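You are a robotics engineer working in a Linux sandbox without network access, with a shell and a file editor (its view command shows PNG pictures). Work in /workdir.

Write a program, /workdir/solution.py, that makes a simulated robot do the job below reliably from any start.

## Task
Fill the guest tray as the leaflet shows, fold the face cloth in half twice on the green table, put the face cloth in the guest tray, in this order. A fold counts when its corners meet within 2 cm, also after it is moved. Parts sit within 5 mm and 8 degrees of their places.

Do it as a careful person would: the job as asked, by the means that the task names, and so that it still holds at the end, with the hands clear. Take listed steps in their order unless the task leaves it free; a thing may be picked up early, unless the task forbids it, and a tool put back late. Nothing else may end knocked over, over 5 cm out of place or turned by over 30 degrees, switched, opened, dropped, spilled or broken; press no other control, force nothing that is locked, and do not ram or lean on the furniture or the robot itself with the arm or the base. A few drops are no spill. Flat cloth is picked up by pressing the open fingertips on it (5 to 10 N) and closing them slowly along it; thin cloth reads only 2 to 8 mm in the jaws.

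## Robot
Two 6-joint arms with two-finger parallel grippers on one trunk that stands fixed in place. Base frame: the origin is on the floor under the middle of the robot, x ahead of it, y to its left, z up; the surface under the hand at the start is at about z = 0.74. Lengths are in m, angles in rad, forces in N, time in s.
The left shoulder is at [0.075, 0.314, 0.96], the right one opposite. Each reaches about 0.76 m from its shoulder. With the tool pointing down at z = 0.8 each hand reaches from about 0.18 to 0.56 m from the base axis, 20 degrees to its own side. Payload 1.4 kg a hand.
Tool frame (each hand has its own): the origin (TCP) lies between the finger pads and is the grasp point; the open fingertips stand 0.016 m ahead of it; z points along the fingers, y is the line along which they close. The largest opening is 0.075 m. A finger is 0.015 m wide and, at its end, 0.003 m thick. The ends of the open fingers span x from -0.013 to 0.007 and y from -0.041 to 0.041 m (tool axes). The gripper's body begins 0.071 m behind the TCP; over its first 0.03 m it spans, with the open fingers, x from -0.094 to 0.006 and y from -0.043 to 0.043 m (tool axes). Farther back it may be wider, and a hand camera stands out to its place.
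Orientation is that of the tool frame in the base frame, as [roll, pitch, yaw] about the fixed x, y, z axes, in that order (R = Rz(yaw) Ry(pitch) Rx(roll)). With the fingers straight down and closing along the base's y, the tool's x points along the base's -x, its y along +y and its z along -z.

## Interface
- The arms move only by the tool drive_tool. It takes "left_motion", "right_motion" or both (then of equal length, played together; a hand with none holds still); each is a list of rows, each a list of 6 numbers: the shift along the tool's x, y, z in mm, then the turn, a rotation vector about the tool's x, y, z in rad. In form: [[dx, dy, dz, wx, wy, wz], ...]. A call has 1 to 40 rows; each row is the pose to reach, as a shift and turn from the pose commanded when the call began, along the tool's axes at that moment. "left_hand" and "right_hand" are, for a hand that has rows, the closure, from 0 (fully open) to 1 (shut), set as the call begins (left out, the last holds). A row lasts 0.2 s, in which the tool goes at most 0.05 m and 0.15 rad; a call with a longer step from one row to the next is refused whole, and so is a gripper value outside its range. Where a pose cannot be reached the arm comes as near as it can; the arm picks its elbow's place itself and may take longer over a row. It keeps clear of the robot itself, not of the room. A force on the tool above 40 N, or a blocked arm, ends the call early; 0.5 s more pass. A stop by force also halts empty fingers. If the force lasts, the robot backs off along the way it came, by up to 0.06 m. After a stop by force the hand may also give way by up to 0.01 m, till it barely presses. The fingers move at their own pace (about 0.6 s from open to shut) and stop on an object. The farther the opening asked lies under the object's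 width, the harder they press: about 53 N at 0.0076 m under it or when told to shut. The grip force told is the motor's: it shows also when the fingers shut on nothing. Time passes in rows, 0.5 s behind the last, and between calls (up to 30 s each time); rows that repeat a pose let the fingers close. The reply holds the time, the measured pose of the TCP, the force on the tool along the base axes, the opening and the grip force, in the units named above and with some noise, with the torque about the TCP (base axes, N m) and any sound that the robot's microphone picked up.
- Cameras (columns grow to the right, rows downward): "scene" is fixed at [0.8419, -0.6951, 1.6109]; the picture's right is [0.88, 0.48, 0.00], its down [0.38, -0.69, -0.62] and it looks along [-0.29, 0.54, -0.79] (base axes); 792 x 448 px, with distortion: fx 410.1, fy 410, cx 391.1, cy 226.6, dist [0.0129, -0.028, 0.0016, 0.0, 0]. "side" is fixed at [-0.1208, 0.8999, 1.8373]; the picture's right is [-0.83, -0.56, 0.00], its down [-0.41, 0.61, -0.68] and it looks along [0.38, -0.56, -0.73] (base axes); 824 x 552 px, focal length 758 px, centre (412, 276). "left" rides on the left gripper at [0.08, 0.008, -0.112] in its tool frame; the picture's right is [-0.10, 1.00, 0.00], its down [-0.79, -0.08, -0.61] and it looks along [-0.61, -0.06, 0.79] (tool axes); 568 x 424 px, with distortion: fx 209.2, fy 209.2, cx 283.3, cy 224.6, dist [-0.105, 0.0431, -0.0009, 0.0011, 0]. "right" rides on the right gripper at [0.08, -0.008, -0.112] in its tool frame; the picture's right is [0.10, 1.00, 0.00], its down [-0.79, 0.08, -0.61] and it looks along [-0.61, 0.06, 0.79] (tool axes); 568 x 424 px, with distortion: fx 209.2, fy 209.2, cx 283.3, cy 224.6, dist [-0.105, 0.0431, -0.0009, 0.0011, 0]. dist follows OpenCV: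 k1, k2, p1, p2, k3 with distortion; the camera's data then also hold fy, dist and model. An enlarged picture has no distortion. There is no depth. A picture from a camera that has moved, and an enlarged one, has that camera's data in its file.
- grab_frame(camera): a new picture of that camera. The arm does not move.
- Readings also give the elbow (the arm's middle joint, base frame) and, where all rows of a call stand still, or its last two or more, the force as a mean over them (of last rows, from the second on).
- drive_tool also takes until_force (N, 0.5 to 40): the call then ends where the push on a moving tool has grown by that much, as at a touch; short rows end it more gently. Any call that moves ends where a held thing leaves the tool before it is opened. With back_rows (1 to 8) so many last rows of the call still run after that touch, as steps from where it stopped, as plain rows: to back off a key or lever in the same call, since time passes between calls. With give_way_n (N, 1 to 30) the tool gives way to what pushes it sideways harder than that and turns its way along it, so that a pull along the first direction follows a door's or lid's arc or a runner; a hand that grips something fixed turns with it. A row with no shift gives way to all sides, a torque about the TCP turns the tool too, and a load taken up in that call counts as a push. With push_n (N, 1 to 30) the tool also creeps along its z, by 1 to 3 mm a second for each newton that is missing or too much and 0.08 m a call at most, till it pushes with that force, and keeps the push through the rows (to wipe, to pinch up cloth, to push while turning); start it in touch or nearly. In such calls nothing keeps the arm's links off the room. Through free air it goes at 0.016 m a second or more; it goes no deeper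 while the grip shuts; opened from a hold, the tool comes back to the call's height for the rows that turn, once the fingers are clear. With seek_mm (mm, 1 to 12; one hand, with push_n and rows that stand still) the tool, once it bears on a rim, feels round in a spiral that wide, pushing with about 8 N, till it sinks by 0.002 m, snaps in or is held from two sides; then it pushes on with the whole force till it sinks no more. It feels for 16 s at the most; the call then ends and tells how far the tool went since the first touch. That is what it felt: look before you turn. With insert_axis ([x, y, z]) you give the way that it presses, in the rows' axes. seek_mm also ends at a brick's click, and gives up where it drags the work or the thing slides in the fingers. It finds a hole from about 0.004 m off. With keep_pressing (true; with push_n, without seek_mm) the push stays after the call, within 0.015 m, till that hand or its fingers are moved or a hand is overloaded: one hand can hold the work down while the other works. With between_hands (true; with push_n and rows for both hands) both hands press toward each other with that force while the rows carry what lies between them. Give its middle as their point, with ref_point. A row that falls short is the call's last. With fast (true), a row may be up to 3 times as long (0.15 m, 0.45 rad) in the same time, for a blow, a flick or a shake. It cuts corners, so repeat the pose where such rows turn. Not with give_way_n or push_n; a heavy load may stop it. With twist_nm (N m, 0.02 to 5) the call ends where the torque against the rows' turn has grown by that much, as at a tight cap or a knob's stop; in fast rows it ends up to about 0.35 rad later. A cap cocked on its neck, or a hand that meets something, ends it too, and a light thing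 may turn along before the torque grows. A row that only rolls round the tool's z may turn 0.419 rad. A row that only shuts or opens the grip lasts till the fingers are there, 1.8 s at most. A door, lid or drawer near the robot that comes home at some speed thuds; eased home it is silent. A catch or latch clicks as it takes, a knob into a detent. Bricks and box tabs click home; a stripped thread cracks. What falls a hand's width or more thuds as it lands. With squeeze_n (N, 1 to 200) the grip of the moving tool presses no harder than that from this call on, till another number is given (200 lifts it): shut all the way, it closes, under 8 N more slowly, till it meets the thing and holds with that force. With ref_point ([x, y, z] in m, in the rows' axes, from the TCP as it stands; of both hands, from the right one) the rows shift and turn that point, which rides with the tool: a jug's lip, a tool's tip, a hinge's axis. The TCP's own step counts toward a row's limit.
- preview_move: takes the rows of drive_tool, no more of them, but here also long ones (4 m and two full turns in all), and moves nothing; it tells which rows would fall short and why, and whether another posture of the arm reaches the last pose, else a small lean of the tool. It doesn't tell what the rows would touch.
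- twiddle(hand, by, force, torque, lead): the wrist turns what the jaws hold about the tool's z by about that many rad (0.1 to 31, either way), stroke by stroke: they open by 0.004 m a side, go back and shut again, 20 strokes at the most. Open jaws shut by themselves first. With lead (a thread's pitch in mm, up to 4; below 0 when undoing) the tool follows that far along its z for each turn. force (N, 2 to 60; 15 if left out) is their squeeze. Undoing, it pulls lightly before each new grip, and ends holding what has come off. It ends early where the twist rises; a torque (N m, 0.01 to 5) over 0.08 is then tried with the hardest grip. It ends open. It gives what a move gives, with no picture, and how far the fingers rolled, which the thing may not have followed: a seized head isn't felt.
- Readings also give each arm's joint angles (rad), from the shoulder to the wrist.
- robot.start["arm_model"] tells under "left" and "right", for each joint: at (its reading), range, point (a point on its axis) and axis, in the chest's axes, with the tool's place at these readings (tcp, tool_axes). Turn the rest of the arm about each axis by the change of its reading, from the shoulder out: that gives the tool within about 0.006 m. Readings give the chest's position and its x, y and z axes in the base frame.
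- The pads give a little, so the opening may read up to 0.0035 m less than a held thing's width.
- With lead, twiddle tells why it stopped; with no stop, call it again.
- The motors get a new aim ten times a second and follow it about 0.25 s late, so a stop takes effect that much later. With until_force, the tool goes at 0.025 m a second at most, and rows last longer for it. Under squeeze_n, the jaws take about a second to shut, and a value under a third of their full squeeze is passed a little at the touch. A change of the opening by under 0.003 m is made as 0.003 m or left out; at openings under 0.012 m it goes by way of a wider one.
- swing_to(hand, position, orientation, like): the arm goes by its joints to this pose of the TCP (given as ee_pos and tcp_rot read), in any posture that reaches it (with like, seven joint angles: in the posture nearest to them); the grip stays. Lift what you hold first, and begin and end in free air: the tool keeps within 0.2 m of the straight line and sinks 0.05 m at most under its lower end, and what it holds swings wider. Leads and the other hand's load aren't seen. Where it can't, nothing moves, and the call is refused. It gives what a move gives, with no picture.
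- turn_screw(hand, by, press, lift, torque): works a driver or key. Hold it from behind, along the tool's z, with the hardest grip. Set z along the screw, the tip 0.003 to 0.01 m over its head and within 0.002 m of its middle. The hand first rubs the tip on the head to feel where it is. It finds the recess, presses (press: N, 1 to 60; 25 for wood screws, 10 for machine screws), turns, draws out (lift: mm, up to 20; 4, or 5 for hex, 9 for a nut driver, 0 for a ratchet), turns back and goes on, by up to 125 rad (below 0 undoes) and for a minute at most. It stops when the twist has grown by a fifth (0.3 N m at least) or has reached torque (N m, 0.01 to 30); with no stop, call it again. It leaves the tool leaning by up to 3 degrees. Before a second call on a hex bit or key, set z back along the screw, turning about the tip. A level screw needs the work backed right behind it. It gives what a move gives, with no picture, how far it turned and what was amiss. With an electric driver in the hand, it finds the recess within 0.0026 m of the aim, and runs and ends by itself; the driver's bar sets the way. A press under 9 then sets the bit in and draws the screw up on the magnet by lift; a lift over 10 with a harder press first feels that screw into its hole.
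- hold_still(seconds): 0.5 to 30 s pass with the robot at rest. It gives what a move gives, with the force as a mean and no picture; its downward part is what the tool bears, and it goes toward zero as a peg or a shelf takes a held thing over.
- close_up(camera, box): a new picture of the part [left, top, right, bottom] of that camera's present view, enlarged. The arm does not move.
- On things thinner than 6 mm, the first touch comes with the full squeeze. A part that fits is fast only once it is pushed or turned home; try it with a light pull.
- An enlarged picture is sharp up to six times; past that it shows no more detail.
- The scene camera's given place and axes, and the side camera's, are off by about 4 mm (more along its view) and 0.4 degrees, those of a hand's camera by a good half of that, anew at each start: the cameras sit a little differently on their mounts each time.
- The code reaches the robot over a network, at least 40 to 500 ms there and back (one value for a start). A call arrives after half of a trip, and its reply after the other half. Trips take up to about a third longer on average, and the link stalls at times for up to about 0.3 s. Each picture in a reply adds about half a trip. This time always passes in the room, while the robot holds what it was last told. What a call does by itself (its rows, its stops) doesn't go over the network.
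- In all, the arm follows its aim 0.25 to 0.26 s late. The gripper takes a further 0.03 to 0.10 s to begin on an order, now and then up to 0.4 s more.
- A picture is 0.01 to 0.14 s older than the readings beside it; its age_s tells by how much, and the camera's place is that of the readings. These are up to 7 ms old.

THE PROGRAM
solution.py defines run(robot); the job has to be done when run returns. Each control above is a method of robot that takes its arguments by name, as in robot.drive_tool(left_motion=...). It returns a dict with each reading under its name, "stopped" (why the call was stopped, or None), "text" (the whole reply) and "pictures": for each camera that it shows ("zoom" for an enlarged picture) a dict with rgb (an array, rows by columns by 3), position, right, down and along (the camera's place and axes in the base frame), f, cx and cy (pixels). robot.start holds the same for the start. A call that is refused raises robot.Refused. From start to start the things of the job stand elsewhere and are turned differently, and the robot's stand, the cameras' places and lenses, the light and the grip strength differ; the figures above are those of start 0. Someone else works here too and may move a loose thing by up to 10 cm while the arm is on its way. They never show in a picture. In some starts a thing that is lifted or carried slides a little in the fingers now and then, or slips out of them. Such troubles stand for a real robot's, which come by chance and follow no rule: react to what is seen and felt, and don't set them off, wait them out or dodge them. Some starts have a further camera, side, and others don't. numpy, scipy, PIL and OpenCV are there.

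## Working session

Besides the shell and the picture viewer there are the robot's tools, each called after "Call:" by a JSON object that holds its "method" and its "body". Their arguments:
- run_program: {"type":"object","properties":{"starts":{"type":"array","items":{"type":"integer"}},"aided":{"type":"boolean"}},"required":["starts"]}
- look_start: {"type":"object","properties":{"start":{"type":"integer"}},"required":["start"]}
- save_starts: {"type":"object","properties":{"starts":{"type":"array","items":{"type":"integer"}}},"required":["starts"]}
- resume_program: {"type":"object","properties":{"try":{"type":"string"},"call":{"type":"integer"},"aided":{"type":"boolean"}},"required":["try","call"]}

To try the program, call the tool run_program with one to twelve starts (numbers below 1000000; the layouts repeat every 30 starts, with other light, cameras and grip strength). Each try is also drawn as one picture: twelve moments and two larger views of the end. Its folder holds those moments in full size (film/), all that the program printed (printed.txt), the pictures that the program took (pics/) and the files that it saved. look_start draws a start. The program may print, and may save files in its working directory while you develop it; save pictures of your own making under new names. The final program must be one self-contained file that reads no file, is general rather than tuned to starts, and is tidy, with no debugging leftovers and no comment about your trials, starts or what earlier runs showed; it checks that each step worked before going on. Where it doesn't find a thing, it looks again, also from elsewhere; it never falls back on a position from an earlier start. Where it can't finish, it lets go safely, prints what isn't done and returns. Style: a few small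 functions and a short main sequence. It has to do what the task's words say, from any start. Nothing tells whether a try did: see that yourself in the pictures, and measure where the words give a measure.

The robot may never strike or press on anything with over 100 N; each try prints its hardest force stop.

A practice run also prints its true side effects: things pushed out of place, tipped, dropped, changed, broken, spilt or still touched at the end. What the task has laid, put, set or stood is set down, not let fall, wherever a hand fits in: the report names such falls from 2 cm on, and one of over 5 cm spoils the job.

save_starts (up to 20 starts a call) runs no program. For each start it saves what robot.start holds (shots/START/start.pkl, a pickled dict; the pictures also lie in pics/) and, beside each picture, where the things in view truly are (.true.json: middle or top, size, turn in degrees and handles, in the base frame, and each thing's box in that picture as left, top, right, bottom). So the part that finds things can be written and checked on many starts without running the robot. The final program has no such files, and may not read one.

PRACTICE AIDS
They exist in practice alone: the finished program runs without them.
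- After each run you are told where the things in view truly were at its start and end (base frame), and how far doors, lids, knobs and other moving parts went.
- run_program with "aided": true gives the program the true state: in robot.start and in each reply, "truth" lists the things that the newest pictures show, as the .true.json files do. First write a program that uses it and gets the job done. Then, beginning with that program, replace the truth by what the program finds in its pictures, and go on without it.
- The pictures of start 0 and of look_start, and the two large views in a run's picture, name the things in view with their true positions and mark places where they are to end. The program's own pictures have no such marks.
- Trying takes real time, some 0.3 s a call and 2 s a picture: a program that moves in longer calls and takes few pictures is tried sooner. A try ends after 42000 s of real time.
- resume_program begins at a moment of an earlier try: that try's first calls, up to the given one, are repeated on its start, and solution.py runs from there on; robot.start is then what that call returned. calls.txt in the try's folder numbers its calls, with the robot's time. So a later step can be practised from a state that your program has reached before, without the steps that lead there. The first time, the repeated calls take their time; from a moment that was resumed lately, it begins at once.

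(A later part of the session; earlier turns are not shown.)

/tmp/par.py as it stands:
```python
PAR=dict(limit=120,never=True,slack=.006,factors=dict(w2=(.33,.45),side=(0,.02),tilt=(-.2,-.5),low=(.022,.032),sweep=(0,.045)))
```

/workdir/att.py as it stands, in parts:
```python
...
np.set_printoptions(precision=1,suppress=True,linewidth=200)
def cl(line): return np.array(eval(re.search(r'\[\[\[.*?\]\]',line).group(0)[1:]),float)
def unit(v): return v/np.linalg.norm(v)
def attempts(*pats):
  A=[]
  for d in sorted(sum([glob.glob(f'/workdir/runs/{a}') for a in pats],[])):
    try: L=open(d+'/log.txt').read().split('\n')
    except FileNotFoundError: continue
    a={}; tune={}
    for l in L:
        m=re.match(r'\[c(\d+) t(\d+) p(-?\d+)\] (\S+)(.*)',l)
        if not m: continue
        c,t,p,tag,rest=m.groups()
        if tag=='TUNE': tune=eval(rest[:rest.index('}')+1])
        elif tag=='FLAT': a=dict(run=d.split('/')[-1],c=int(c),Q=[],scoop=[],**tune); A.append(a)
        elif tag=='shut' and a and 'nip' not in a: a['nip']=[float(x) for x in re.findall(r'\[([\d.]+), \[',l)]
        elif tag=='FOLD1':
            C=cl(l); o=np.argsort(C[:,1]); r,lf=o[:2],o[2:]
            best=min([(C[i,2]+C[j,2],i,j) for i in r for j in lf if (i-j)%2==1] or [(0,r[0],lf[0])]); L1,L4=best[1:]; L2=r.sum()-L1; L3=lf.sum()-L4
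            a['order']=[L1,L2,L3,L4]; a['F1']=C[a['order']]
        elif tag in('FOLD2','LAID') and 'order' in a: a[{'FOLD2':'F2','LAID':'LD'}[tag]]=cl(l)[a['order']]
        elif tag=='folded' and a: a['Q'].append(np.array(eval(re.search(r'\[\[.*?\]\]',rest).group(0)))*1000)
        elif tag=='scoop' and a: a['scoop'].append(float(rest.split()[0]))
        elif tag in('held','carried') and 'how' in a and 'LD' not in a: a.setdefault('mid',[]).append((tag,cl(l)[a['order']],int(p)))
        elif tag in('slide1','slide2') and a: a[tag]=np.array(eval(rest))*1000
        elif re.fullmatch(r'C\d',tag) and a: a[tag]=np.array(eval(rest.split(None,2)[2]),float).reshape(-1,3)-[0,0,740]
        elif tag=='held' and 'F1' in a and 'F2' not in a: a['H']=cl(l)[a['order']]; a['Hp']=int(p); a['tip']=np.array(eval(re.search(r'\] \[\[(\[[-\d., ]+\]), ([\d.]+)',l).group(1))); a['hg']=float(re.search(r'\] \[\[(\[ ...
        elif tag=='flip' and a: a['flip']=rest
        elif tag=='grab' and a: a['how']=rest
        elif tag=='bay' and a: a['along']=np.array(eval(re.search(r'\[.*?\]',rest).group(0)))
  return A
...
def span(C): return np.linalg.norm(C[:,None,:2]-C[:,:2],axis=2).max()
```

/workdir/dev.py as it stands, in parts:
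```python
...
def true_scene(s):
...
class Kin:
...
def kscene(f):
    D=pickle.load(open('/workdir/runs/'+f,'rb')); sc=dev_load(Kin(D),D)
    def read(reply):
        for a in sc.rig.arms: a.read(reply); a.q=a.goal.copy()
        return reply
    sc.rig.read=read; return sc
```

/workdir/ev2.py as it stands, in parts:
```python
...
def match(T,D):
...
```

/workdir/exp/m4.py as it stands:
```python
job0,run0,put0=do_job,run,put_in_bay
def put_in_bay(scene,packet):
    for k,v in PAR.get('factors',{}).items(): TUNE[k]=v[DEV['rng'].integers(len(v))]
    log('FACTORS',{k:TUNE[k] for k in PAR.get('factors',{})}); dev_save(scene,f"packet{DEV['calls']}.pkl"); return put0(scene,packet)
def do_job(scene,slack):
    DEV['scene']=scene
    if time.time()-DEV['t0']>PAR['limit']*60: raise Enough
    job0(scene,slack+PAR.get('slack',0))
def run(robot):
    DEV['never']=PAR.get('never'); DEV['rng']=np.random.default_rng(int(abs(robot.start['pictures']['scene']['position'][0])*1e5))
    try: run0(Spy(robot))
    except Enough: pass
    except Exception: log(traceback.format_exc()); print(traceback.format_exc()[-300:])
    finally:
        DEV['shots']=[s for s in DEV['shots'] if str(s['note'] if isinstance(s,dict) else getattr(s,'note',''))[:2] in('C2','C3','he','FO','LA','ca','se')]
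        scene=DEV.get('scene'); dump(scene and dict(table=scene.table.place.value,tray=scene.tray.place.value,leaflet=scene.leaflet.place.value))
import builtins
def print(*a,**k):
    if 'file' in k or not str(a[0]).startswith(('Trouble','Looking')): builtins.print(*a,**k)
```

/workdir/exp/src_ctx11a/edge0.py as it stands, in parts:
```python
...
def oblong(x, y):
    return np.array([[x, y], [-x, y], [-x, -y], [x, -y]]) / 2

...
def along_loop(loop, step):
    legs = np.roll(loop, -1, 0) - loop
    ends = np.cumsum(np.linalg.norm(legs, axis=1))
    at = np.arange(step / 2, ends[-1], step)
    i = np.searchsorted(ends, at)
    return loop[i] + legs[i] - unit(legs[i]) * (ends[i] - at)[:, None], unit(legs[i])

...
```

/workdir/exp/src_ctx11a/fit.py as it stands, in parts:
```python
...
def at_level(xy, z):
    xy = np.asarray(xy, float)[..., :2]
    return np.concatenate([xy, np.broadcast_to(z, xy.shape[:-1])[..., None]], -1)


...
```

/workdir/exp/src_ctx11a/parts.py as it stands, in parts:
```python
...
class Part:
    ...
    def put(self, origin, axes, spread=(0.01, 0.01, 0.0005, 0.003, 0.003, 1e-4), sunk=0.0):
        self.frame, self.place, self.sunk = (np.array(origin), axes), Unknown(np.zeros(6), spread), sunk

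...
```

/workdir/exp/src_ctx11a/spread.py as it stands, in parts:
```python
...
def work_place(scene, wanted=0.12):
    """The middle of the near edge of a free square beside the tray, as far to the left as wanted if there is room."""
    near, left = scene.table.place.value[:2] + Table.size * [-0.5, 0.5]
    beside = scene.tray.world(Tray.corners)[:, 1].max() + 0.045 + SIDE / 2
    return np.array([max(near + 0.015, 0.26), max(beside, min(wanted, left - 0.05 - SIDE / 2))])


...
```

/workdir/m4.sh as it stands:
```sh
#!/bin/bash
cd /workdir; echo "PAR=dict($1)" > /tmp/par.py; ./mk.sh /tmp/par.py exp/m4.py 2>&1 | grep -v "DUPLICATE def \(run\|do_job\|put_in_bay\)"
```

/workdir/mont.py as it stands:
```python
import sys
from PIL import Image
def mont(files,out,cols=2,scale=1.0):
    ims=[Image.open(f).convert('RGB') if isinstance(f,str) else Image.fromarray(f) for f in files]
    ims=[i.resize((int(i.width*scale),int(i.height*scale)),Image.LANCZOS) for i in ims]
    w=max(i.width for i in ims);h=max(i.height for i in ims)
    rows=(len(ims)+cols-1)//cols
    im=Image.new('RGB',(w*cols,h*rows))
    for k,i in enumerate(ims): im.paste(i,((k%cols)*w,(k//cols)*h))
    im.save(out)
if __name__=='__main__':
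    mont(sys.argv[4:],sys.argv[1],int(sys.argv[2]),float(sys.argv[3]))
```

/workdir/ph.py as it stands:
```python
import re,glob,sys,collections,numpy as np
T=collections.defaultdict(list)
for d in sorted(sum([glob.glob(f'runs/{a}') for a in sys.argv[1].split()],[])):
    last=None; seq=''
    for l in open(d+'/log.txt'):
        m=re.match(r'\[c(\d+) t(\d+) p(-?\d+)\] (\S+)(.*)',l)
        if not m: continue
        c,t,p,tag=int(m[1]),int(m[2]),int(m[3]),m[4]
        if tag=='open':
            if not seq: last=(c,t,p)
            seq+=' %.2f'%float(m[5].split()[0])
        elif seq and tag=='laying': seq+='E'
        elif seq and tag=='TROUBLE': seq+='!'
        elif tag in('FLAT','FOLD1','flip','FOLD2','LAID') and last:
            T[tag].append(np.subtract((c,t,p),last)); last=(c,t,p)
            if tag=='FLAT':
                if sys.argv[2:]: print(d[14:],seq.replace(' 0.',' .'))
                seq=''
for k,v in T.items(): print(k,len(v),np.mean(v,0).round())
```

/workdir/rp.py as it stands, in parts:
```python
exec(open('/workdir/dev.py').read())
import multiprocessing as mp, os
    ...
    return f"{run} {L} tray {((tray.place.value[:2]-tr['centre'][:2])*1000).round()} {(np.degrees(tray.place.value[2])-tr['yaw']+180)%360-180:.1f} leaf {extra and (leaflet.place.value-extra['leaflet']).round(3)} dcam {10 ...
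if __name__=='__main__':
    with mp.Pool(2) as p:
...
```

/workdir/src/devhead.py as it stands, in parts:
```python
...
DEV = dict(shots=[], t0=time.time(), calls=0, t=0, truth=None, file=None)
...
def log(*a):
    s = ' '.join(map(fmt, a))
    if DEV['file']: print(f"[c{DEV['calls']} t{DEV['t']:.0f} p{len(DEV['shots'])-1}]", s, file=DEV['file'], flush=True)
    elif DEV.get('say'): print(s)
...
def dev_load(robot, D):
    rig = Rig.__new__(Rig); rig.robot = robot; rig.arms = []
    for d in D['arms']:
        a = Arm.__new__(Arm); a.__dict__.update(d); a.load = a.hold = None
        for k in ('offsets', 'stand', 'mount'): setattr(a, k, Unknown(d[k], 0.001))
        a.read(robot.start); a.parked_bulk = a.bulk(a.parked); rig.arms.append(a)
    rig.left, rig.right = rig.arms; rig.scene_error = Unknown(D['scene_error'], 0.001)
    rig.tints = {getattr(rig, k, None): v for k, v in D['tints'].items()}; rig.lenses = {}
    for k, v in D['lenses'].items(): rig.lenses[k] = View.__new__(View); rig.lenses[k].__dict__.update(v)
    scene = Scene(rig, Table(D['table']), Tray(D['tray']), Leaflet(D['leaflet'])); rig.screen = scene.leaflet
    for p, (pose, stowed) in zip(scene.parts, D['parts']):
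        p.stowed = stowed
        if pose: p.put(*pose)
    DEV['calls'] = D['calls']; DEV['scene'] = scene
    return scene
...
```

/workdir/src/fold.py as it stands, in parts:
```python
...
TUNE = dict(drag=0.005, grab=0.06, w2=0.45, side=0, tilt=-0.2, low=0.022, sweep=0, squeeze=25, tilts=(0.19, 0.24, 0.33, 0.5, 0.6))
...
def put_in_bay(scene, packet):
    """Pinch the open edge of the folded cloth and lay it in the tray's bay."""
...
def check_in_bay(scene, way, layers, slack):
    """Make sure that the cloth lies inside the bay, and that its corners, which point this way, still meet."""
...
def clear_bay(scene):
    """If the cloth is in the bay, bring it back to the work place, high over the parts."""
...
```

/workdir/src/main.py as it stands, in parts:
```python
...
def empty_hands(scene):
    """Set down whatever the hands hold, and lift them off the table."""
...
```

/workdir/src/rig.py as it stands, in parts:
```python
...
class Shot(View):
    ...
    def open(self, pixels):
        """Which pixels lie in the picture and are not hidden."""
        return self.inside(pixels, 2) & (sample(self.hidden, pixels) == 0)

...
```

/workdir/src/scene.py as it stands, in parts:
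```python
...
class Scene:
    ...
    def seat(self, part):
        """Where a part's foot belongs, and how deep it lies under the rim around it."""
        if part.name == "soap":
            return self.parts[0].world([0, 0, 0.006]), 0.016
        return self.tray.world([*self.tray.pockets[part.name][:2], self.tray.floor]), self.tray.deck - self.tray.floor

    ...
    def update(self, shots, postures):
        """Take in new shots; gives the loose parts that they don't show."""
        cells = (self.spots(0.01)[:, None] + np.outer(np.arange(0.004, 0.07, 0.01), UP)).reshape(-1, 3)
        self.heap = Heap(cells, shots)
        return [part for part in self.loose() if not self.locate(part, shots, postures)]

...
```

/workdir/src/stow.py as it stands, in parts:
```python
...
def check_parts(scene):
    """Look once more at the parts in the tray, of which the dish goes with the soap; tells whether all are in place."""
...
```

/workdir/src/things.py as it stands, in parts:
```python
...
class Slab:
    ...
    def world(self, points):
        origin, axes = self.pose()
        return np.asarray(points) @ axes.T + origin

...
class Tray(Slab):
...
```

```bash
cd /workdir && cat > kin6.py <<'E'
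exec(open('/workdir/dev.py').read())
import multiprocessing as mp
def scoop(*a): raise KeyError
def make_way(*a): pass
def one(s):
    sc=true_scene(s); sc.heap=None; out=[]
    for p in sc.parts: p.put(sc.seat(p)[0],np.eye(3)); p.stowed=True
    w=work_place(sc,.175); packet=w+np.array([[.02,-.15],[.168,-.15],[.168,.005],[.02,.005]])
    for t in eval(sys.argv[1]):
        TUNE.update(t); globals()['log']=lambda *a:out.append(a[1:])
        try: put_in_bay(sc,packet)
        except KeyError: pass
        except Trouble: out.append('NO '+DEV['why'][:30])
    return s,out
with mp.Pool(2) as p:
    for r in p.map(one,range(30)): print(*r)
E
OMP_NUM_THREADS=1 python3 kin6.py "[{},dict(tilt=-.5,side=.02,w2=.33,sweep=.045)]"
```

```text
0 [(-1, 0.05), (-1, 0.05)]
1 [(-1, 0.05), (-1, 0.05)]
2 [(-1, 0.05), (-1, 0.05)]
3 [(-1, 0.05), (-1, 0.05)]
4 [(-1, 0.05), (-1, 0.05)]
5 [(-1, 0.05), (-1, 0.05)]
6 [(-1, 0.05), (-1, 0.05)]
7 [(-1, 0.05), (-1, 0.05)]
8 [(-1, 0.05), (-1, 0.05)]
9 [(-1, 0.05), (-1, 0.05)]
10 [(-1, 0.05), (-1, 0.05)]
11 [(-1, 0.05), (-1, 0.05)]
12 [(-1, 0.05), (-1, 0.05)]
13 [(-1, 0.05), (-1, 0.05)]
14 [(-1, 0.05), (-1, 0.05)]
15 [(-1, 0.05), (-1, 0.05)]
16 [(-1, 0.05), (-1, 0.05)]
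17 [(-1, 0.05), (-1, 0.05)]
18 [(-1, 0.05), (-1, 0.05)]
19 [(-1, 0.05), (-1, 0.05)]
20 [(-1, 0.05), (-1, 0.05)]
21 [(-1, 0.05), (-1, 0.05)]
22 [(-1, 0.05), (-1, 0.05)]
23 [(-1, 0.05), (-1, 0.05)]
24 [(-1, 0.05), (-1, 0.05)]
25 [(-1, 0.05), (-1, 0.05)]
26 [(-1, 0.05), (-1, 0.05)]
27 [(-1, 0.05), (-1, 0.05)]
28 [(-1, 0.05), (-1, 0.05)]
29 [(-1, 0.05), (-1, 0.05)]
```

```bash
cd /workdir && cat > dry2.py <<'E'
exec(open('/workdir/dev.py').read())
sc=kscene('066_start30/packet0.pkl'); DEV['say']=True
w=work_place(sc,.175); packet=w+np.array([[.02,-.15],[.168,-.15],[.168,.005],[.02,.005]])
def confirm_outline(*a): pass
sc.find_tray_again=lambda s:True; sc.overview=lambda:0; sc.rig.look=lambda *a:0
for sw in (0,.045):
    TUNE.update(sweep=sw,side=.02); way=put_in_bay(sc,packet)
def see_cloth(scene,h):
    make_way(scene); scene.outline=along_loop(scene.tray.world(at_level(Tray.bay+oblong(.15,.15),0.))[:,:2],.002)[0]; return scene.outline
def layer_corners(scene,Q,i,h): return at_level(Q[[i,i]]+[[0,0],[.01,0]],.76)
check_in_bay(sc,way,None,0); t=time.time(); clear_bay(sc); print(time.time()-t); empty_hands(sc)
def is_seated(*a): return True
print(check_parts(sc))
E
python3 dry2.py | grep -v "^scoop\|^miss\|^pressed" | cut -c1-150
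```

```text
grab -1 0.05Traceback (most recent call last):
  File "/workdir/dry2.py", line 7, in <module>
    TUNE.update(sweep=sw,side=.02); way=put_in_bay(sc,packet)
                                        ~~~~~~~~~~^^^^^^^^^^^
  File "/workdir/src/fold.py", line 166, in put_in_bay
    scoop(scene, arm, poses, gaps)
    ~~~~~^^^^^^^^^^^^^^^^^^^^^^^^^
  File "/workdir/src/fold.py", line 52, in scoop
    hover(scene, {arm: poses[0]}, gaps[0])
    ~~~~~^^^^^^^^^^^^^^^^^^^^^^^^^^^^^^^^^
  File "/workdir/src/handle.py", line 86, in hover
    travel(scene, arm, arm.solve(*lifted(pose, HOVER)), max(gap, 1e-4))
    ~~~~~~^^^^^^^^^^^^^^^^^^^^^^^^^^^^^^^^^^^^^^^^^^^^^^^^^^^^^^^^^^^^^
  File "/workdir/src/scene.py", line 192, in travel
    scene.rig.play({arm: behind[1:] + ending}, gap and {arm: gap})
    ~~~~~~~~~~~~~~^^^^^^^^^^^^^^^^^^^^^^^^^^^^^^^^^^^^^^^^^^^^^^^^
  File "/workdir/src/rig.py", line 230, in play
    if arm.adrift and arm.pose()[0][2] > TABLE_Z + 0.07:
       ^^^^^^^^^^
AttributeError: 'Arm' object has no attribute 'adrift'
```

```bash
cd /workdir && sed -i 's/a.load = a.hold = None$/a.load = a.hold = a.adrift = None/' src/devhead.py && python3 dry2.py 2>&1 | grep -v "^scoop\|^miss\|^pressed" | cut -c1-150;  ./m4.sh "limit=130,never=True,slack=.006,factors=dict(w2=(.33,.45),side=(0,.02),tilt=(-.2,-.5),low=(.022,.032),sweep=(0,.045))"
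```

```text
grab -1 0.05
bay [0.971, 0.2391] [0.4948, -0.1868, 1.8122]
grab -1 0.05
bay [0.971, 0.2391] [0.4948, -0.1868, 1.8122]
folded [[0.4904, -0.2651], [0.636, -0.2292], [0.6001, -0.0836], [0.4545, -0.1194]] [0.15, 0.15, 0.15, 0.15] [0.001, 0.001, 0.001, 0.001]
shut [[4.0, [-27.7112, -4.5258, -43.0152]]]
TAKEN None [None, None, None]
0.18300771713256836
True
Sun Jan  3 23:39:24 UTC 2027
```

Call:
{"method": "run_program", "body": {"starts": [35,37,46,50,41,58,44,52], "aided": true}}

```text
start 35: the program ran to its end; ended at 5239 s after 2334 calls; force stops 0; side effects: none; picture: runs/068_start35/film.png
truly, at the start (base frame, m): guest tray middle [0.514, -0.254, 0.753], turned 116.0 degrees; round soap dish middle [0.642, 0.275, 0.751], turned 13.0 degrees; round honey soap middle [0.39, 0.206, 0.754], turned 178.0 degrees; hand salve pot middle [0.595, 0.081, 0.761], turned 59.0 degrees; votive candle middle [0.495, 0.369, 0.765], turned -48.0 degrees; lip balm tube middle [0.553, 0.281, 0.773], turned -115.0 degrees; face cloth middle [0.489, 0.059, 0.761], its own corners [[0.507, 0.05, 0.743], [0.535, -0.04, 0.751], [0.526, -0.039, 0.771], [0.529, 0.194, 0.743]], 26% lying open; green table top [0.61, 0.0, 0.74], turned -90.0 degrees; guest tray top [0.561, -0.231, 0.746], turned 116.0 degrees
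truly, at the end (base frame, m): guest tray middle [0.501, -0.245, 0.753], turned 124.0 degrees; round soap dish middle [0.453, -0.351, 0.757], turned -76.0 degrees; round honey soap middle [0.455, -0.352, 0.766], turned 76.0 degrees; hand salve pot middle [0.387, -0.297, 0.767], turned -5.0 degrees; votive candle middle [0.391, -0.23, 0.771], turned -56.0 degrees; lip balm tube middle [0.441, -0.276, 0.779], turned 129.0 degrees; face cloth middle [0.387, 0.174, 0.748], its own corners [[0.335, 0.322, 0.743], [0.306, 0.31, 0.743], [0.329, 0.037, 0.761], [0.334, 0.035, 0.743]], 49% lying open; green table top [0.61, 0.0, 0.74], turned -90.0 degrees; guest tray top [0.544, -0.216, 0.746], turned 124.0 degrees

start 37: the program ran to its end; ended at 5070 s after 2605 calls; force stops 0; side effects: none; picture: runs/068_start37/film.png
truly, at the start (base frame, m): guest tray middle [0.494, -0.202, 0.753], turned -70.0 degrees; round soap dish middle [0.515, 0.358, 0.751], turned 13.0 degrees; round honey soap middle [0.33, 0.288, 0.754], turned -59.0 degrees; hand salve pot middle [0.596, 0.236, 0.761], turned 71.0 degrees; votive candle middle [0.444, 0.223, 0.765], turned 167.0 degrees; lip balm tube middle [0.38, 0.367, 0.773], turned -87.0 degrees; face cloth middle [0.545, 0.084, 0.763], its own corners [[0.569, 0.08, 0.743], [0.575, -0.022, 0.749], [0.522, 0.102, 0.8], [0.602, 0.194, 0.743]], 23% lying open; green table top [0.61, 0.05, 0.74], turned -90.0 degrees; guest tray top [0.445, -0.22, 0.746], turned -70.0 degrees
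truly, at the end (base frame, m): guest tray middle [0.494, -0.202, 0.753], turned -70.0 degrees; round soap dish middle [0.566, -0.109, 0.757], turned -24.0 degrees; round honey soap middle [0.567, -0.111, 0.766], turned -108.0 degrees; hand salve pot middle [0.618, -0.178, 0.767], turned -29.0 degrees; votive candle middle [0.595, -0.244, 0.771], turned 56.0 degrees; lip balm tube middle [0.56, -0.186, 0.779], turned 95.0 degrees; face cloth middle [0.466, -0.21, 0.762], its own corners [[0.432, -0.294, 0.783], [0.447, -0.297, 0.764], [0.448, -0.291, 0.759], [0.44, -0.304, 0.749]], 26% lying open; green table top [0.61, 0.05, 0.74], turned -90.0 degrees; guest tray top [0.445, -0.22, 0.746], turned -70.0 degrees; soap mould leaflet middle [0.69, -0.211, 0.533], turned 0.0 degrees; guest tray leaflet middle [0.811, 0.074, 0.873], turned -94.0 degrees

start 46: the program ran to its end; ended at 5907 s after 2375 calls; force stops 0; side effects: none; picture: runs/068_start46/film.png
truly, at the start (base frame, m): guest tray middle [0.478, -0.208, 0.753], turned 82.0 degrees; round soap dish middle [0.439, 0.436, 0.751], turned -68.0 degrees; round honey soap middle [0.334, 0.409, 0.754], turned -167.0 degrees; hand salve pot middle [0.349, 0.279, 0.761], turned 153.0 degrees; votive candle middle [0.316, 0.193, 0.765], turned 31.0 degrees; lip balm tube middle [0.453, 0.272, 0.773], turned -128.0 degrees; face cloth middle [0.493, 0.15, 0.764], its own corners [[0.509, 0.153, 0.743], [0.565, 0.076, 0.751], [0.559, 0.056, 0.748], [0.471, 0.295, 0.752]], 24% lying open; green table top [0.56, 0.05, 0.74], turned -90.0 degrees; guest tray top [0.53, -0.215, 0.746], turned 82.0 degrees
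truly, at the end (base frame, m): guest tray middle [0.478, -0.208, 0.753], turned 82.0 degrees; round soap dish middle [0.372, -0.254, 0.757], turned -148.0 degrees; round honey soap middle [0.373, -0.255, 0.766], turned 63.0 degrees; hand salve pot middle [0.357, -0.172, 0.767], turned 60.0 degrees; votive candle middle [0.408, -0.123, 0.771], turned 13.0 degrees; lip balm tube middle [0.411, -0.191, 0.779], turned 103.0 degrees; face cloth middle [0.372, 0.117, 0.753], its own corners [[0.303, 0.053, 0.755], [0.346, 0.067, 0.754], [0.301, 0.057, 0.778], [0.294, 0.061, 0.743]], 27% lying open; green table top [0.56, 0.05, 0.74], turned -90.0 degrees; guest tray top [0.529, -0.215, 0.746], turned 82.0 degrees; guest tray leaflet middle [0.78, 0.077, 0.873], turned -93.0 degrees

start 50: the program ran to its end; ended at 5062 s after 2003 calls; force stops 0; side effects: none; picture: runs/068_start50/film.png
truly, at the start (base frame, m): guest tray middle [0.511, -0.137, 0.753], turned -175.0 degrees; round soap dish middle [0.398, 0.449, 0.751], turned 30.0 degrees; round honey soap middle [0.385, 0.308, 0.754], turned -178.0 degrees; hand salve pot middle [0.756, 0.228, 0.761], turned -180.0 degrees; votive candle middle [0.43, 0.121, 0.765], turned -13.0 degrees; lip balm tube middle [0.493, 0.439, 0.773], turned -103.0 degrees; face cloth middle [0.539, 0.159, 0.761], its own corners [[0.557, 0.15, 0.743], [0.585, 0.06, 0.751], [0.576, 0.061, 0.771], [0.579, 0.294, 0.743]], 26% lying open; green table top [0.66, 0.1, 0.74], turned -90.0 degrees; guest tray top [0.506, -0.086, 0.746], turned -175.0 degrees
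truly, at the end (base frame, m): guest tray middle [0.511, -0.137, 0.753], turned -175.0 degrees; round soap dish middle [0.581, -0.232, 0.757], turned -110.0 degrees; round honey soap middle [0.581, -0.232, 0.766], turned 53.0 degrees; hand salve pot middle [0.503, -0.262, 0.767], turned 102.0 degrees; votive candle middle [0.445, -0.225, 0.771], turned 147.0 degrees; lip balm tube middle [0.51, -0.206, 0.779], turned 128.0 degrees; face cloth middle [0.442, 0.229, 0.749], its own corners [[0.384, 0.408, 0.743], [0.34, 0.116, 0.752], [0.37, 0.084, 0.749], [0.514, 0.205, 0.783]], 54% lying open; green table top [0.66, 0.1, 0.74], turned -90.0 degrees; guest tray top [0.507, -0.085, 0.746], turned -175.0 degrees; guest tray leaflet middle [0.856, -0.04, 0.873], turned -90.0 degrees

start 41: the program ran to its end; ended at 6247 s after 2663 calls; force stops 0; side effects: none; picture: runs/068_start41/film.png
truly, at the start (base frame, m): guest tray middle [0.379, -0.123, 0.753], turned -67.0 degrees; round soap dish middle [0.275, 0.483, 0.751], turned 76.0 degrees; round honey soap middle [0.233, 0.185, 0.754], turned -177.0 degrees; hand salve pot middle [0.502, 0.446, 0.761], turned -45.0 degrees; votive candle middle [0.226, 0.304, 0.765], turned 52.0 degrees; lip balm tube middle [0.41, 0.451, 0.773], turned -99.0 degrees; face cloth middle [0.394, 0.211, 0.757], its own corners [[0.438, 0.189, 0.743], [0.455, 0.091, 0.749], [0.338, 0.241, 0.743], [0.457, 0.335, 0.743]], 36% lying open; green table top [0.51, 0.1, 0.74], turned -90.0 degrees; guest tray top [0.331, -0.143, 0.746], turned -67.0 degrees; guest tray leaflet middle [0.701, 0.149, 0.873], turned -87.0 degrees
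truly, at the end (base frame, m): guest tray middle [0.379, -0.123, 0.753], turned -67.0 degrees; round soap dish middle [0.449, -0.03, 0.757], turned 106.0 degrees; round honey soap middle [0.448, -0.031, 0.766], turned -25.0 degrees; hand salve pot middle [0.501, -0.093, 0.767], turned 165.0 degrees; votive candle middle [0.482, -0.159, 0.771], turned -118.0 degrees; lip balm tube middle [0.446, -0.104, 0.779], turned 113.0 degrees; face cloth middle [0.34, -0.13, 0.76], its own corners [[0.327, -0.224, 0.765], [0.325, -0.222, 0.756], [0.325, -0.217, 0.749], [0.326, -0.217, 0.784]], 25% lying open; green table top [0.51, 0.1, 0.74], turned -90.0 degrees; guest tray top [0.331, -0.143, 0.746], turned -67.0 degrees; guest tray leaflet middle [0.701, 0.149, 0.873], turned -87.0 degrees

start 58: the program ran to its end; ended at 5521 s after 2364 calls; force stops 0; side effects: none; picture: runs/068_start58/film.png
truly, at the start (base frame, m): guest tray middle [0.444, -0.147, 0.753], turned 111.0 degrees; round soap dish middle [0.559, 0.431, 0.751], turned -29.0 degrees; round honey soap middle [0.333, 0.455, 0.754], turned 137.0 degrees; hand salve pot middle [0.584, 0.323, 0.761], turned -92.0 degrees; votive candle middle [0.258, 0.408, 0.765], turned -79.0 degrees; lip balm tube middle [0.433, 0.416, 0.773], turned -103.0 degrees; face cloth middle [0.414, 0.146, 0.762], its own corners [[0.437, 0.14, 0.743], [0.456, 0.044, 0.75], [0.454, 0.039, 0.763], [0.442, 0.288, 0.743]], 26% lying open; green table top [0.56, 0.1, 0.74], turned -90.0 degrees; guest tray top [0.493, -0.129, 0.746], turned 111.0 degrees
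truly, at the end (base frame, m): guest tray middle [0.443, -0.148, 0.753], turned 111.0 degrees; round soap dish middle [0.372, -0.238, 0.757], turned -148.0 degrees; round honey soap middle [0.372, -0.239, 0.766], turned 8.0 degrees; hand salve pot middle [0.322, -0.173, 0.767], turned -113.0 degrees; votive candle middle [0.342, -0.108, 0.771], turned 151.0 degrees; lip balm tube middle [0.37, -0.168, 0.78], turned -175.0 degrees; face cloth middle [0.501, -0.138, 0.763], its own corners [[0.412, -0.12, 0.752], [0.415, -0.113, 0.75], [0.414, -0.124, 0.768], [0.407, -0.128, 0.754]], 24% lying open; green table top [0.56, 0.1, 0.74], turned -90.0 degrees; guest tray top [0.492, -0.129, 0.746], turned 111.0 degrees; soap mould leaflet middle [0.64, -0.161, 0.533], turned 0.0 degrees; guest tray leaflet middle [0.783, 0.066, 0.873], turned -92.0 degrees

start 44: the program ran to its end; ended at 5397 s after 2541 calls; force stops 0; side effects: none; picture: runs/068_start44/film.png
truly, at the start (base frame, m): guest tray middle [0.444, -0.382, 0.753], turned -104.0 degrees; round soap dish middle [0.488, 0.151, 0.751], turned 1.0 degrees; round honey soap middle [0.492, 0.006, 0.754], turned -164.0 degrees; hand salve pot middle [0.254, 0.173, 0.761], turned 55.0 degrees; votive candle middle [0.377, 0.129, 0.765], turned -110.0 degrees; lip balm tube middle [0.399, 0.259, 0.773], turned -92.0 degrees; face cloth middle [0.361, -0.071, 0.764], its own corners [[0.382, -0.07, 0.743], [0.43, -0.149, 0.747], [0.426, -0.165, 0.752], [0.346, 0.075, 0.749]], 24% lying open; green table top [0.51, -0.1, 0.74], turned -90.0 degrees; guest tray top [0.393, -0.37, 0.746], turned -104.0 degrees
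truly, at the end (base frame, m): guest tray middle [0.444, -0.382, 0.753], turned -104.0 degrees; round soap dish middle [0.555, -0.348, 0.757], turned 160.0 degrees; round honey soap middle [0.557, -0.349, 0.766], turned 166.0 degrees; hand salve pot middle [0.561, -0.431, 0.767], turned -66.0 degrees; votive candle middle [0.508, -0.474, 0.771], turned -149.0 degrees; lip balm tube middle [0.508, -0.407, 0.779], turned -145.0 degrees; face cloth middle [0.396, -0.368, 0.758], its own corners [[0.455, -0.443, 0.755], [0.445, -0.446, 0.749], [0.453, -0.44, 0.77], [0.449, -0.455, 0.768]], 27% lying open; green table top [0.51, -0.1, 0.74], turned -90.0 degrees; guest tray top [0.393, -0.37, 0.746], turned -104.0 degrees; soap mould leaflet middle [0.59, -0.361, 0.533], turned 0.0 degrees; guest tray leaflet middle [0.744, -0.1, 0.873], turned -90.0 degrees

start 52: the program ran to its end; ended at 6372 s after 2985 calls; force stops 0; side effects: none; picture: runs/068_start52/film.png
truly, at the start (base frame, m): guest tray middle [0.474, -0.166, 0.753], turned -91.0 degrees; round soap dish middle [0.622, 0.175, 0.751], turned 60.0 degrees; round honey soap middle [0.588, 0.367, 0.754], turned 125.0 degrees; hand salve pot middle [0.747, 0.36, 0.761], turned 142.0 degrees; votive candle middle [0.4, 0.172, 0.765], turned -47.0 degrees; lip balm tube middle [0.494, 0.341, 0.773], turned -94.0 degrees; face cloth middle [0.489, 0.059, 0.761], its own corners [[0.507, 0.05, 0.743], [0.535, -0.04, 0.751], [0.526, -0.039, 0.771], [0.529, 0.194, 0.743]], 26% lying open; green table top [0.61, 0.0, 0.74], turned -90.0 degrees; guest tray top [0.422, -0.165, 0.746], turned -91.0 degrees
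truly, at the end (base frame, m): guest tray middle [0.475, -0.166, 0.753], turned -91.0 degrees; round soap dish middle [0.575, -0.106, 0.757], turned 34.0 degrees; round honey soap middle [0.578, -0.106, 0.766], turned 35.0 degrees; hand salve pot middle [0.598, -0.187, 0.767], turned -8.0 degrees; votive candle middle [0.557, -0.241, 0.771], turned 91.0 degrees; lip balm tube middle [0.543, -0.175, 0.779], turned -134.0 degrees; face cloth middle [0.383, 0.089, 0.754], its own corners [[0.323, 0.005, 0.756], [0.32, 0.014, 0.747], [0.324, 0.016, 0.743], [0.332, 0.026, 0.775]], 26% lying open; green table top [0.61, 0.0, 0.74], turned -90.0 degrees; guest tray top [0.423, -0.166, 0.746], turned -91.0 degrees; guest tray leaflet middle [0.838, -0.032, 0.873], turned -92.0 degrees; cheese press leaflet middle [0.69, 0.259, 0.533], turned 0.0 degrees
```

```bash
cd /workdir; cat runs/068_*/log.txt | grep -E "TROUBLE|OUTSIDE|ADRIFT|RELAY|Traceback" | sed 's/^\[[^]]*\] //' | cut -c1-80| sort | uniq -c | sort -rn; for t in FLAT FOLD1 FOLD2 LAYERS FACTORS LAID ACCEPT TAKEN; do echo -n "$t $(cat runs/068_*/log.txt | grep -c "\] $t") "; done; echo; python3 ph.py '068_*'
cat > f10.py <<'E'
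from att import *
import collections
def local(Q,C):
    i=np.linalg.norm(Q-np.median(C[:,:2],0),axis=1).argmin(); Q=np.roll(Q,-i,0)
    x=unit(Q[2]-Q[3]); y=unit(Q[2]-Q[1]); x=unit(x+np.array([y[1],-y[0]])); y=np.array([-x[1],x[0]])
    return lambda C:np.c_[(C[:,:2]-(Q[1]+Q[2])/2)@x,(C[:,:2]-(Q[2]+Q[3])/2)@y,C[:,2]]
def quad(r): return np.array(eval(re.search(r'\[\[.*?\]\]',r).group(0)))*1000
def parse(pats):
  A=[]
  for d in sorted(sum([glob.glob(f'/workdir/runs/{a}') for a in pats.split()],[])):
    a=None
    for l in open(d+'/log.txt'):
        m=re.match(r'\[c(\d+) t(\d+) p(-?\d+)\] (\S+)(.*)',l)
        if not m: continue
        tag,rest=m[4],m[5]
        if tag=='FLAT': a=dict(id=d.split('/')[-1].replace('_start','_')+' c'+m[1],Q=[],scoop=[],run=d); A.append(a)
        elif not a or 'end' in a: continue
        elif tag=='TROUBLE': a['end']=rest.strip()
        elif tag=='FOLD1':
            C=cl(l); o=np.argsort(C[:,1]); r,lf=o[:2],o[2:]
            L1,L4=min([(C[i,2]+C[j,2],i,j) for i in r for j in lf if (i-j)%2==1] or [(0,r[0],lf[0])])[1:]; a['order']=[L1,r.sum()-L1,lf.sum()-L4,L4]; a['F1']=C[a['order']]
        elif tag in('FOLD2','LAID','carried'): a[tag]=cl(l)[a['order']]; a[tag+'c']=int(m[1])
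        elif tag=='held' and 'carried' in a: a['down']=cl(l)[a['order']]
        elif tag=='folded': a['Q'].append(quad(rest))
        elif tag=='scoop': a['scoop'].append(float(rest.split()[0]))
        elif tag=='FACTORS': a['f']=eval(rest); a['fc']=int(m[1])
        elif tag=='ACCEPT': a['accept']=1
        elif tag=='lower': a.setdefault('lower',[]).append(np.array(eval(rest.split(None,1)[1]))*1000)
        elif tag=='slide2': a['slide']=np.array(eval(rest))*1000
        elif re.fullmatch(r'C\d',tag): a[tag]=np.array(eval(rest.split(None,2)[2]),float).reshape(-1,3)-[0,0,740]; a[tag+'c']=int(m[1])
  return A
S=lambda x:str(np.round(x).astype(int).tolist()).replace(' ','')
if __name__=='__main__':
  A=[a for a in parse(sys.argv[1]) if 'LAID' in a and len(a['Q'])>2]
  for a in A:
    b,c=local(a['Q'][1],a['FOLD2'])(a['FOLD2']),local(a['Q'][2],a['LAID'])(a['LAID']); d=(c-b)[:,:2]; a['top']=d[2:].mean(0); d=d-a['top']; a['d']=np.r_[d[:2],[d[3]-d[2]]]; a['drift']=span(d)
  for a in sorted(A,key=lambda a:list(a.get('f',{}).values())):
    print(a['id'],*a.get('f',{}).values(),'g%.0f %.0f>%.0f d%.0f'%(a['scoop'][-1],span(a['FOLD2']),span(a['LAID']),a['drift']),S(a['d']),S(a['top']))
  for k in A[0].get('f',{}):
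    for v in sorted({a['f'][k] for a in A}):
        B=[a for a in A if a['f'][k]==v]; D=np.array([a['d'] for a in B]); print(k,v,len(B),'drift',S(np.percentile([a['drift'] for a in B],[25,50,75,90])),'med',S(np.median(D,0)),'mad',S(1.48*np.median(abs(D-np.median(D,0)),0)),'ok %.2f'%np.mean([span(a['LAID'])<=20 for a in B]))
E
python3 f10.py '068_*'
```

```text
     38 TROUBLE again 
     22 RELAY
     17 TROUBLE the pot is not found
     17 TROUBLE the corners of the cloth do not meet 
     11 TROUBLE the cloth is not in the fingers
      5 TROUBLE the lower half of the cloth does not lie flat 
      5 TROUBLE the load has slipped
      4 TROUBLE a pose is out of reach 
      3 TROUBLE the load has slipped 
      3 TROUBLE the cloth is out of reach 
      2 TROUBLE the fold is not neat 
      2 TROUBLE the cloth is out of reach
      2 TROUBLE the cloth does not come to lie flat 
      2 TROUBLE the balm is not as it was
      1 TROUBLE the pot is badly held
      1 TROUBLE the pot does not sit in its place
      1 TROUBLE the pot does not get to its place 
      1 TROUBLE the dish is not as it was
      1 TROUBLE the balm does not go into its place
      1 OUTSIDE [0.1116, 0.0887]
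      1 OUTSIDE [0.104, 0.0912]
      1 OUTSIDE [0.0945, 0.1134]
      1 OUTSIDE [0.0937, 0.1053]
      1 OUTSIDE [0.0934, 0.1092]
      1 OUTSIDE [0.092, 0.1061]
      1 OUTSIDE [0.0899, 0.1055]
      1 OUTSIDE [0.0836, 0.1058]
      1 ADRIFT
FLAT 72 FOLD1 60 FOLD2 50 LAYERS 39 FACTORS 39 LAID 39 ACCEPT 38 TAKEN 35 
FLAT 72 [103. 271.  17.]
FOLD1 60 [22. 54.  5.]
flip 50 [43. 75. 15.]
FOLD2 50 [20. 37.  5.]
LAID 39 [46. 84. 15.]
068_44 c731 0.33 0 -0.5 0.022 0 g14 14>14 d5 [[0,-2],[3,-3],[-2,1]] [-2,1]
068_58 c447 0.33 0 -0.5 0.022 0.045 g15 13>15 d5 [[-2,0],[-3,-1],[3,3]] [5,-5]
068_46 c1988 0.33 0 -0.5 0.032 0 g14 18>19 d15 [[4,-9],[5,-13],[2,4]] [-13,4]
068_37 c1454 0.33 0 -0.5 0.032 0.045 g15 14>15 d13 [[2,-4],[6,-9],[-4,2]] [1,4]
068_52 c2549 0.33 0 -0.5 0.032 0.045 g15 17>16 d14 [[0,-5],[5,-12],[-1,1]] [-6,6]
068_37 c1123 0.33 0 -0.2 0.022 0 g15 25>21 d10 [[-5,-7],[-3,3],[1,-3]] [7,2]
068_37 c2446 0.33 0 -0.2 0.022 0 g15 20>16 d20 [[8,-16],[3,0],[-5,2]] [2,12]
068_46 c260 0.33 0 -0.2 0.022 0 g15 17>11 d19 [[5,-19],[-1,-2],[0,0]] [-13,12]
068_58 c988 0.33 0 -0.2 0.022 0 g14 14>10 d7 [[2,0],[-4,3],[1,-4]] [6,9]
068_41 c1257 0.33 0 -0.2 0.032 0 g14 10>14 d6 [[-2,-4],[3,-2],[-1,-4]] [1,11]
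068_44 c1342 0.33 0 -0.2 0.032 0.045 g14 15>17 d12 [[-7,-4],[5,-6],[2,-1]] [16,-4]
068_46 c1113 0.33 0 -0.2 0.032 0.045 g14 38>35 d15 [[-1,0],[1,-13],[3,-5]] [2,3]
068_41 c2501 0.33 0.02 -0.5 0.022 0 g14 11>7 d5 [[4,0],[1,1],[-2,-3]] [5,7]
068_44 c2039 0.33 0.02 -0.5 0.022 0 g13 13>9 d13 [[9,-9],[1,2],[0,-2]] [3,7]
068_52 c966 0.33 0.02 -0.5 0.022 0 g15 20>16 d6 [[1,-4],[2,-5],[1,-1]] [-7,6]
068_58 c2211 0.33 0.02 -0.5 0.022 0 g14 13>17 d9 [[-2,7],[-3,5],[3,-4]] [9,3]
068_37 c886 0.33 0.02 -0.5 0.032 0 g14 14>13 d6 [[0,0],[1,-4],[5,-1]] [-3,1]
068_35 c855 0.45 0 -0.5 0.022 0.045 g15 6>16 d20 [[5,-3],[11,-10],[10,-3]] [-8,7]
068_41 c2035 0.45 0 -0.5 0.022 0.045 g16 15>11 d9 [[1,2],[-2,1],[4,-8]] [1,-4]
068_35 c1759 0.45 0 -0.5 0.032 0 g14 16>17 d5 [[4,-3],[4,-4],[1,1]] [-4,-7]
068_46 c850 0.45 0 -0.5 0.032 0 g14 17>17 d10 [[6,-2],[1,-8],[8,-2]] [-13,3]
068_46 c1707 0.45 0 -0.5 0.032 0 g15 14>19 d14 [[5,-6],[4,-11],[5,-3]] [-11,10]
068_37 c2093 0.45 0 -0.5 0.032 0.045 g15 14>15 d6 [[-1,-1],[3,-5],[4,1]] [-3,2]
068_35 c1233 0.45 0 -0.2 0.022 0 g14 15>19 d24 [[9,-21],[1,-2],[0,2]] [-5,6]
068_37 c1779 0.45 0 -0.2 0.022 0 g15 17>16 d9 [[5,-6],[4,-1],[4,-1]] [-7,6]
068_41 c311 0.45 0 -0.2 0.022 0 g14 10>14 d5 [[2,-2],[4,-2],[0,2]] [2,3]
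068_50 c1667 0.45 0 -0.2 0.022 0.045 g15 27>32 d10 [[2,1],[5,-7],[-4,0]] [-3,5]
068_46 c1377 0.45 0 -0.2 0.032 0 g11 20>17 d19 [[16,-9],[7,-6],[-1,4]] [-19,5]
068_37 c640 0.45 0.02 -0.5 0.022 0 g15 18>16 d3 [[0,-2],[-1,0],[0,0]] [10,-1]
068_44 c258 0.45 0.02 -0.5 0.022 0 g15 14>10 d10 [[4,0],[6,-3],[4,-6]] [-1,3]
068_35 c1473 0.45 0.02 -0.5 0.022 0.045 g15 17>11 d10 [[6,-2],[4,-5],[7,-2]] [-8,-4]
068_52 c669 0.45 0.02 -0.5 0.032 0 g14 62>73 d57 [[41,29],[16,-22],[6,-6]] [10,-12]
068_35 c533 0.45 0.02 -0.2 0.022 0 g14 15>14 d16 [[4,-11],[-1,5],[1,1]] [-7,6]
068_44 c2383 0.45 0.02 -0.2 0.022 0 g15 11>16 d10 [[-2,0],[7,0],[5,-3]] [-1,-2]
068_52 c350 0.45 0.02 -0.2 0.022 0.045 g14 16>10 d8 [[3,-7],[6,-3],[3,0]] [-5,9]
068_41 c653 0.45 0.02 -0.2 0.032 0 g16 16>19 d11 [[-9,-1],[2,-4],[0,-2]] [10,4]
068_50 c265 0.45 0.02 -0.2 0.032 0 g15 16>21 d16 [[0,-13],[3,-13],[-1,4]] [5,5]
068_50 c1073 0.45 0.02 -0.2 0.032 0.045 g14 19>17 d13 [[6,-5],[8,-6],[7,-2]] [-4,1]
068_52 c2249 0.45 0.02 -0.2 0.032 0.045 g12 20>20 d6 [[-3,-1],[1,-5],[2,3]] [1,-2]
w2 0.33 17 drift [6,10,14,17] med [[0,-4],[1,-2],[1,-1]] mad [[4,5],[4,6],[2,4]] ok 0.88
w2 0.45 22 drift [8,10,15,20] med [[4,-2],[4,-5],[3,0]] mad [[4,4],[4,4],[4,3]] ok 0.82
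side 0 23 drift [7,10,15,20] med [[2,-4],[3,-4],[1,0]] mad [[4,4],[2,5],[3,3]] ok 0.87
side 0.02 16 drift [6,10,13,16] med [[2,-2],[2,-4],[2,-2]] mad [[5,4],[4,4],[4,2]] ok 0.81
tilt -0.5 20 drift [6,10,13,16] med [[3,-2],[3,-4],[3,-1]] mad [[4,3],[3,7],[4,3]] ok 0.95
tilt -0.2 19 drift [9,11,16,19] med [[2,-5],[3,-2],[1,0]] mad [[6,6],[3,4],[2,3]] ok 0.74
low 0.022 22 drift [6,10,12,20] med [[2,-2],[1,-1],[1,-1]] mad [[3,4],[4,3],[3,3]] ok 0.91
low 0.032 17 drift [6,13,15,17] med [[0,-4],[4,-6],[2,-1]] mad [[6,4],[3,4],[4,3]] ok 0.76
sweep 0 26 drift [6,10,16,20] med [[4,-3],[2,-2],[1,-1]] mad [[5,5],[3,4],[2,3]] ok 0.88
sweep 0.045 13 drift [8,10,13,15] med [[1,-2],[5,-6],[3,0]] mad [[3,3],[3,4],[2,3]] ok 0.77
```

```bash
cd /workdir; python3 - <<'E'
from f10 import *
import itertools
for r,g in itertools.groupby(parse('068_*'),key=lambda a:a['id'].split()[0]):
    print(r,'; '.join(a['id'].split()[1]+' '+(a.get('end','?').replace('the ','').replace('corners of cloth do not meet','meet'+str([k for k in('C1','C0','C2','C3') if k in a][-1:])))[:22] for a in g))
E
grep -l "pot is not found" runs/068_*/log.txt; grep -n "pot" runs/068_start52/log.txt | cut -c1-200 | head -40
```

```text
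068_35 c329 meet['C2']; c533 again; c855 again; c1233 again; c1473 again; c1759 again; c2074 meet['C2']; c2281 meet['C1']
068_37 c275 meet['C1']; c419 cloth is out of reach; c546 load has slipped; c640 again; c886 again; c1123 again; c1367 lower half of cloth do; c1454 again; c1779 again; c2093 again; c2446 again
068_41 c311 again; c653 again; c986 meet['C1']; c1103 lower half of cloth do; c1257 again; c1513 fold is not neat; c1753 meet['C2']; c2035 again; c2501 again
068_44 c258 again; c603 cloth is out of reach; c731 again; c1027 lower half of cloth do; c1150 meet['C2']; c1342 again; c1620 cloth is out of reach; c1780 meet['C1']; c2039 again; c2383 again
068_46 c260 again; c545 load has slipped; c623 meet['C2']; c850 again; c1113 again; c1377 again; c1616 meet['C1']; c1707 again; c1988 again; c2266 meet['C2']
068_50 c265 again; c750 a pose is out of reach; c857 a pose is out of reach; c922 a pose is out of reach; c1073 again; c1586 a pose is out of reach; c1667 meet['C3']; c1976 lower half of cloth do
068_52 c350 again; c669 again; c966 again; c2249 again; c2549 again; c2866 meet['C2']
068_58 c243 meet['C2']; c447 again; c705 fold is not neat; c838 load has slipped; c988 again; c1272 meet['C1']; c1563 meet['C2']; c1754 lower half of cloth do; c1988 meet['C2']; c2211 again
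runs/068_start52/log.txt
7:[c62 t82 p20] locate pot 1.6597 [0.7463, 0.3634, 0.7406] [0.0005, 0.0001, 1.0] [0.747, 0.36, 0.761]
18:[c83 t142 p28] locate pot 1.7369 [0.7459, 0.3635, 0.7403] [0.0011, 0.0005, 1.0] [0.747, 0.36, 0.761]
102:[c161 t314 p43] pick pot left -3.2467 -1.9551
103:[c164 t327 p44] close pot 0.9844 [-1.0741, -5.6759, 8.1004] true [[2.1, 2.2, -8.4], 0]
112:[c172 t344 p45] load pot 0.9518 [-0.0879, -0.227, 0.8449, -3.8161, -3.6127, 0.0] true [[-0.2, -0.8, 0.8], 1]
114:[c175 t349 p45] pick pot right -1.0776 -1.9551
115:[c178 t360 p46] close pot 0.9444 [-0.5026, 1.5719, -0.3001] true [[-0.7, -2.1, 0.3], 0]
118:[c183 t371 p47] load pot 0.9867 [-0.2749, -0.3271, -1.0542, 8.2453, -48.2433, -0.0] true [[1.7, -5.8, -3.8], 3]
120:[c183 t371 p47] TROUBLE the pot is badly held
126:[c202 t412 p55] load pot 0.9882 [-0.2484, -0.2635, -5.8552, 2.261, -48.3752, -0.0001] true [[-2.8, -1.3, -0.0], 3]
128:[c205 t417 p55] pick pot right -1.1925 -2.0699
129:[c207 t419 p56] close pot 0.8425 [-2.4197, -1.4473, 0.3288] true [[-2.4, 0.6, -0.3], 0]
136:[c214 t433 p57] load pot 0.9859 [-0.1765, -0.3433, -0.0757, 1.0564, -0.2536, -0.0] true [[0.6, -5.0, -4.9], 1]
138:[c216 t435 p58] load pot 0.875 [-0.0591, -0.4036, 0.0713, -7.4875, 1.9228, -0.0] true [[-2.3, -1.6, -2.9], 0]
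149:[c223 t450 p59] load pot 0.9315 [0.0164, -0.3407, 0.0444, -5.2765, -3.1108, 0.0] true [[-1.1, -1.3, -1.1], 1]
160:[c230 t465 p60] load pot 0.9583 [-0.3834, -0.7871, 0.3293, -13.099, 2.6172, -0.0] true [[-1.6, -1.1, -1.3], 1]
169:[c236 t473 p61] seated pot 0.7672 [-1.2619, -1.0804, 0.6894, 5.0024, 7.0176, 0.0] true offset [[-0.9, -3.3], foot, 6, tilt, 0]
319:[c528 t1072 p139] seated pot 0.7692 [-1.4167, -1.1281, 0.6947, 10.6191, 7.5993, -0.0] true offset [[-0.7, -2.4], foot, 6, tilt, 0]
463:[c850 t1751 p221] seated pot 0.6496 [-1.5449, -0.6959, 0.9455, 9.3068, 2.2798, 0.0] true offset [[-0.8, -2.6], foot, 6, tilt, 0]
594:[c1142 t2361 p297] seated pot 0.7414 [-8.5827, 1.2999, 7.6071, 7.3306, -6.7679, -0.0001] true offset [[-0.9, -3.5], foot, 6, tilt, 0]
599:[c1146 t2372 p299] pick pot right -1.3809 -2.0349
600:[c1148 t2375 p300] close pot 0.5906 [4.577, -0.9163, -4.193] true [[-0.7, -4.9, -3.4], 0]
603:[c1153 t2386 p301] load pot 0.9872 [0.601, -0.1773, -2.017, -9.8459, 6.1144, -0.0] true [[3.7, -5.7, -7.7], 1]
605:[c1155 t2388 p302] load pot 0.8333 [0.3332, -0.0475, -0.0404, -4.9957, -6.8725, -0.0] true [[-0.4, -3.3, -3.6], 1]
616:[c1162 t2398 p303] seated pot 0.6379 [-6.9898, 1.092, 8.6577, 4.082, 17.7531, -0.0] true offset [[1.0, -2.9], foot, 6, tilt, 0]
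617:[c1162 t2398 p303] TROUBLE the pot does not sit in its place
619:[c1179 t2434 p310] locate pot 1.0065 [0.5937, -0.1836, 0.7547] [0.0178, -0.0041, 0.9998] [0.599, -0.189, 0.767]
621:[c1218 t2509 p329] locate pot 0.881 [0.5937, -0.1836, 0.7547] [0.0178, -0.0041, 0.9998] [0.599, -0.189, 0.767]
622:[c1218 t2509 p329] stock True [pot]
623:[c1218 t2509 p329] TROUBLE the pot is not found
625:[c1234 t2561 p336] locate pot 0.9966 None None [0.599, -0.189, 0.767]
627:[c1273 t2635 p355] locate pot 0.8956 None None [0.599, -0.189, 0.767]
628:[c1273 t2635 p355] stock True [pot]
629:[c1273 t2635 p355] TROUBLE the pot is not found
631:[c1289 t2688 p362] locate pot 1.0057 None None [0.599, -0.189, 0.767]
633:[c1328 t2762 p381] locate pot 0.9395 None None [0.599, -0.189, 0.767]
634:[c1328 t2762 p381] stock True [pot]
635:[c1328 t2762 p381] TROUBLE the pot is not found
637:[c1344 t2811 p388] locate pot 1.0132 None None [0.599, -0.189, 0.767]
639:[c1383 t2885 p407] locate pot 0.9153 None None [0.599, -0.189, 0.767]
```

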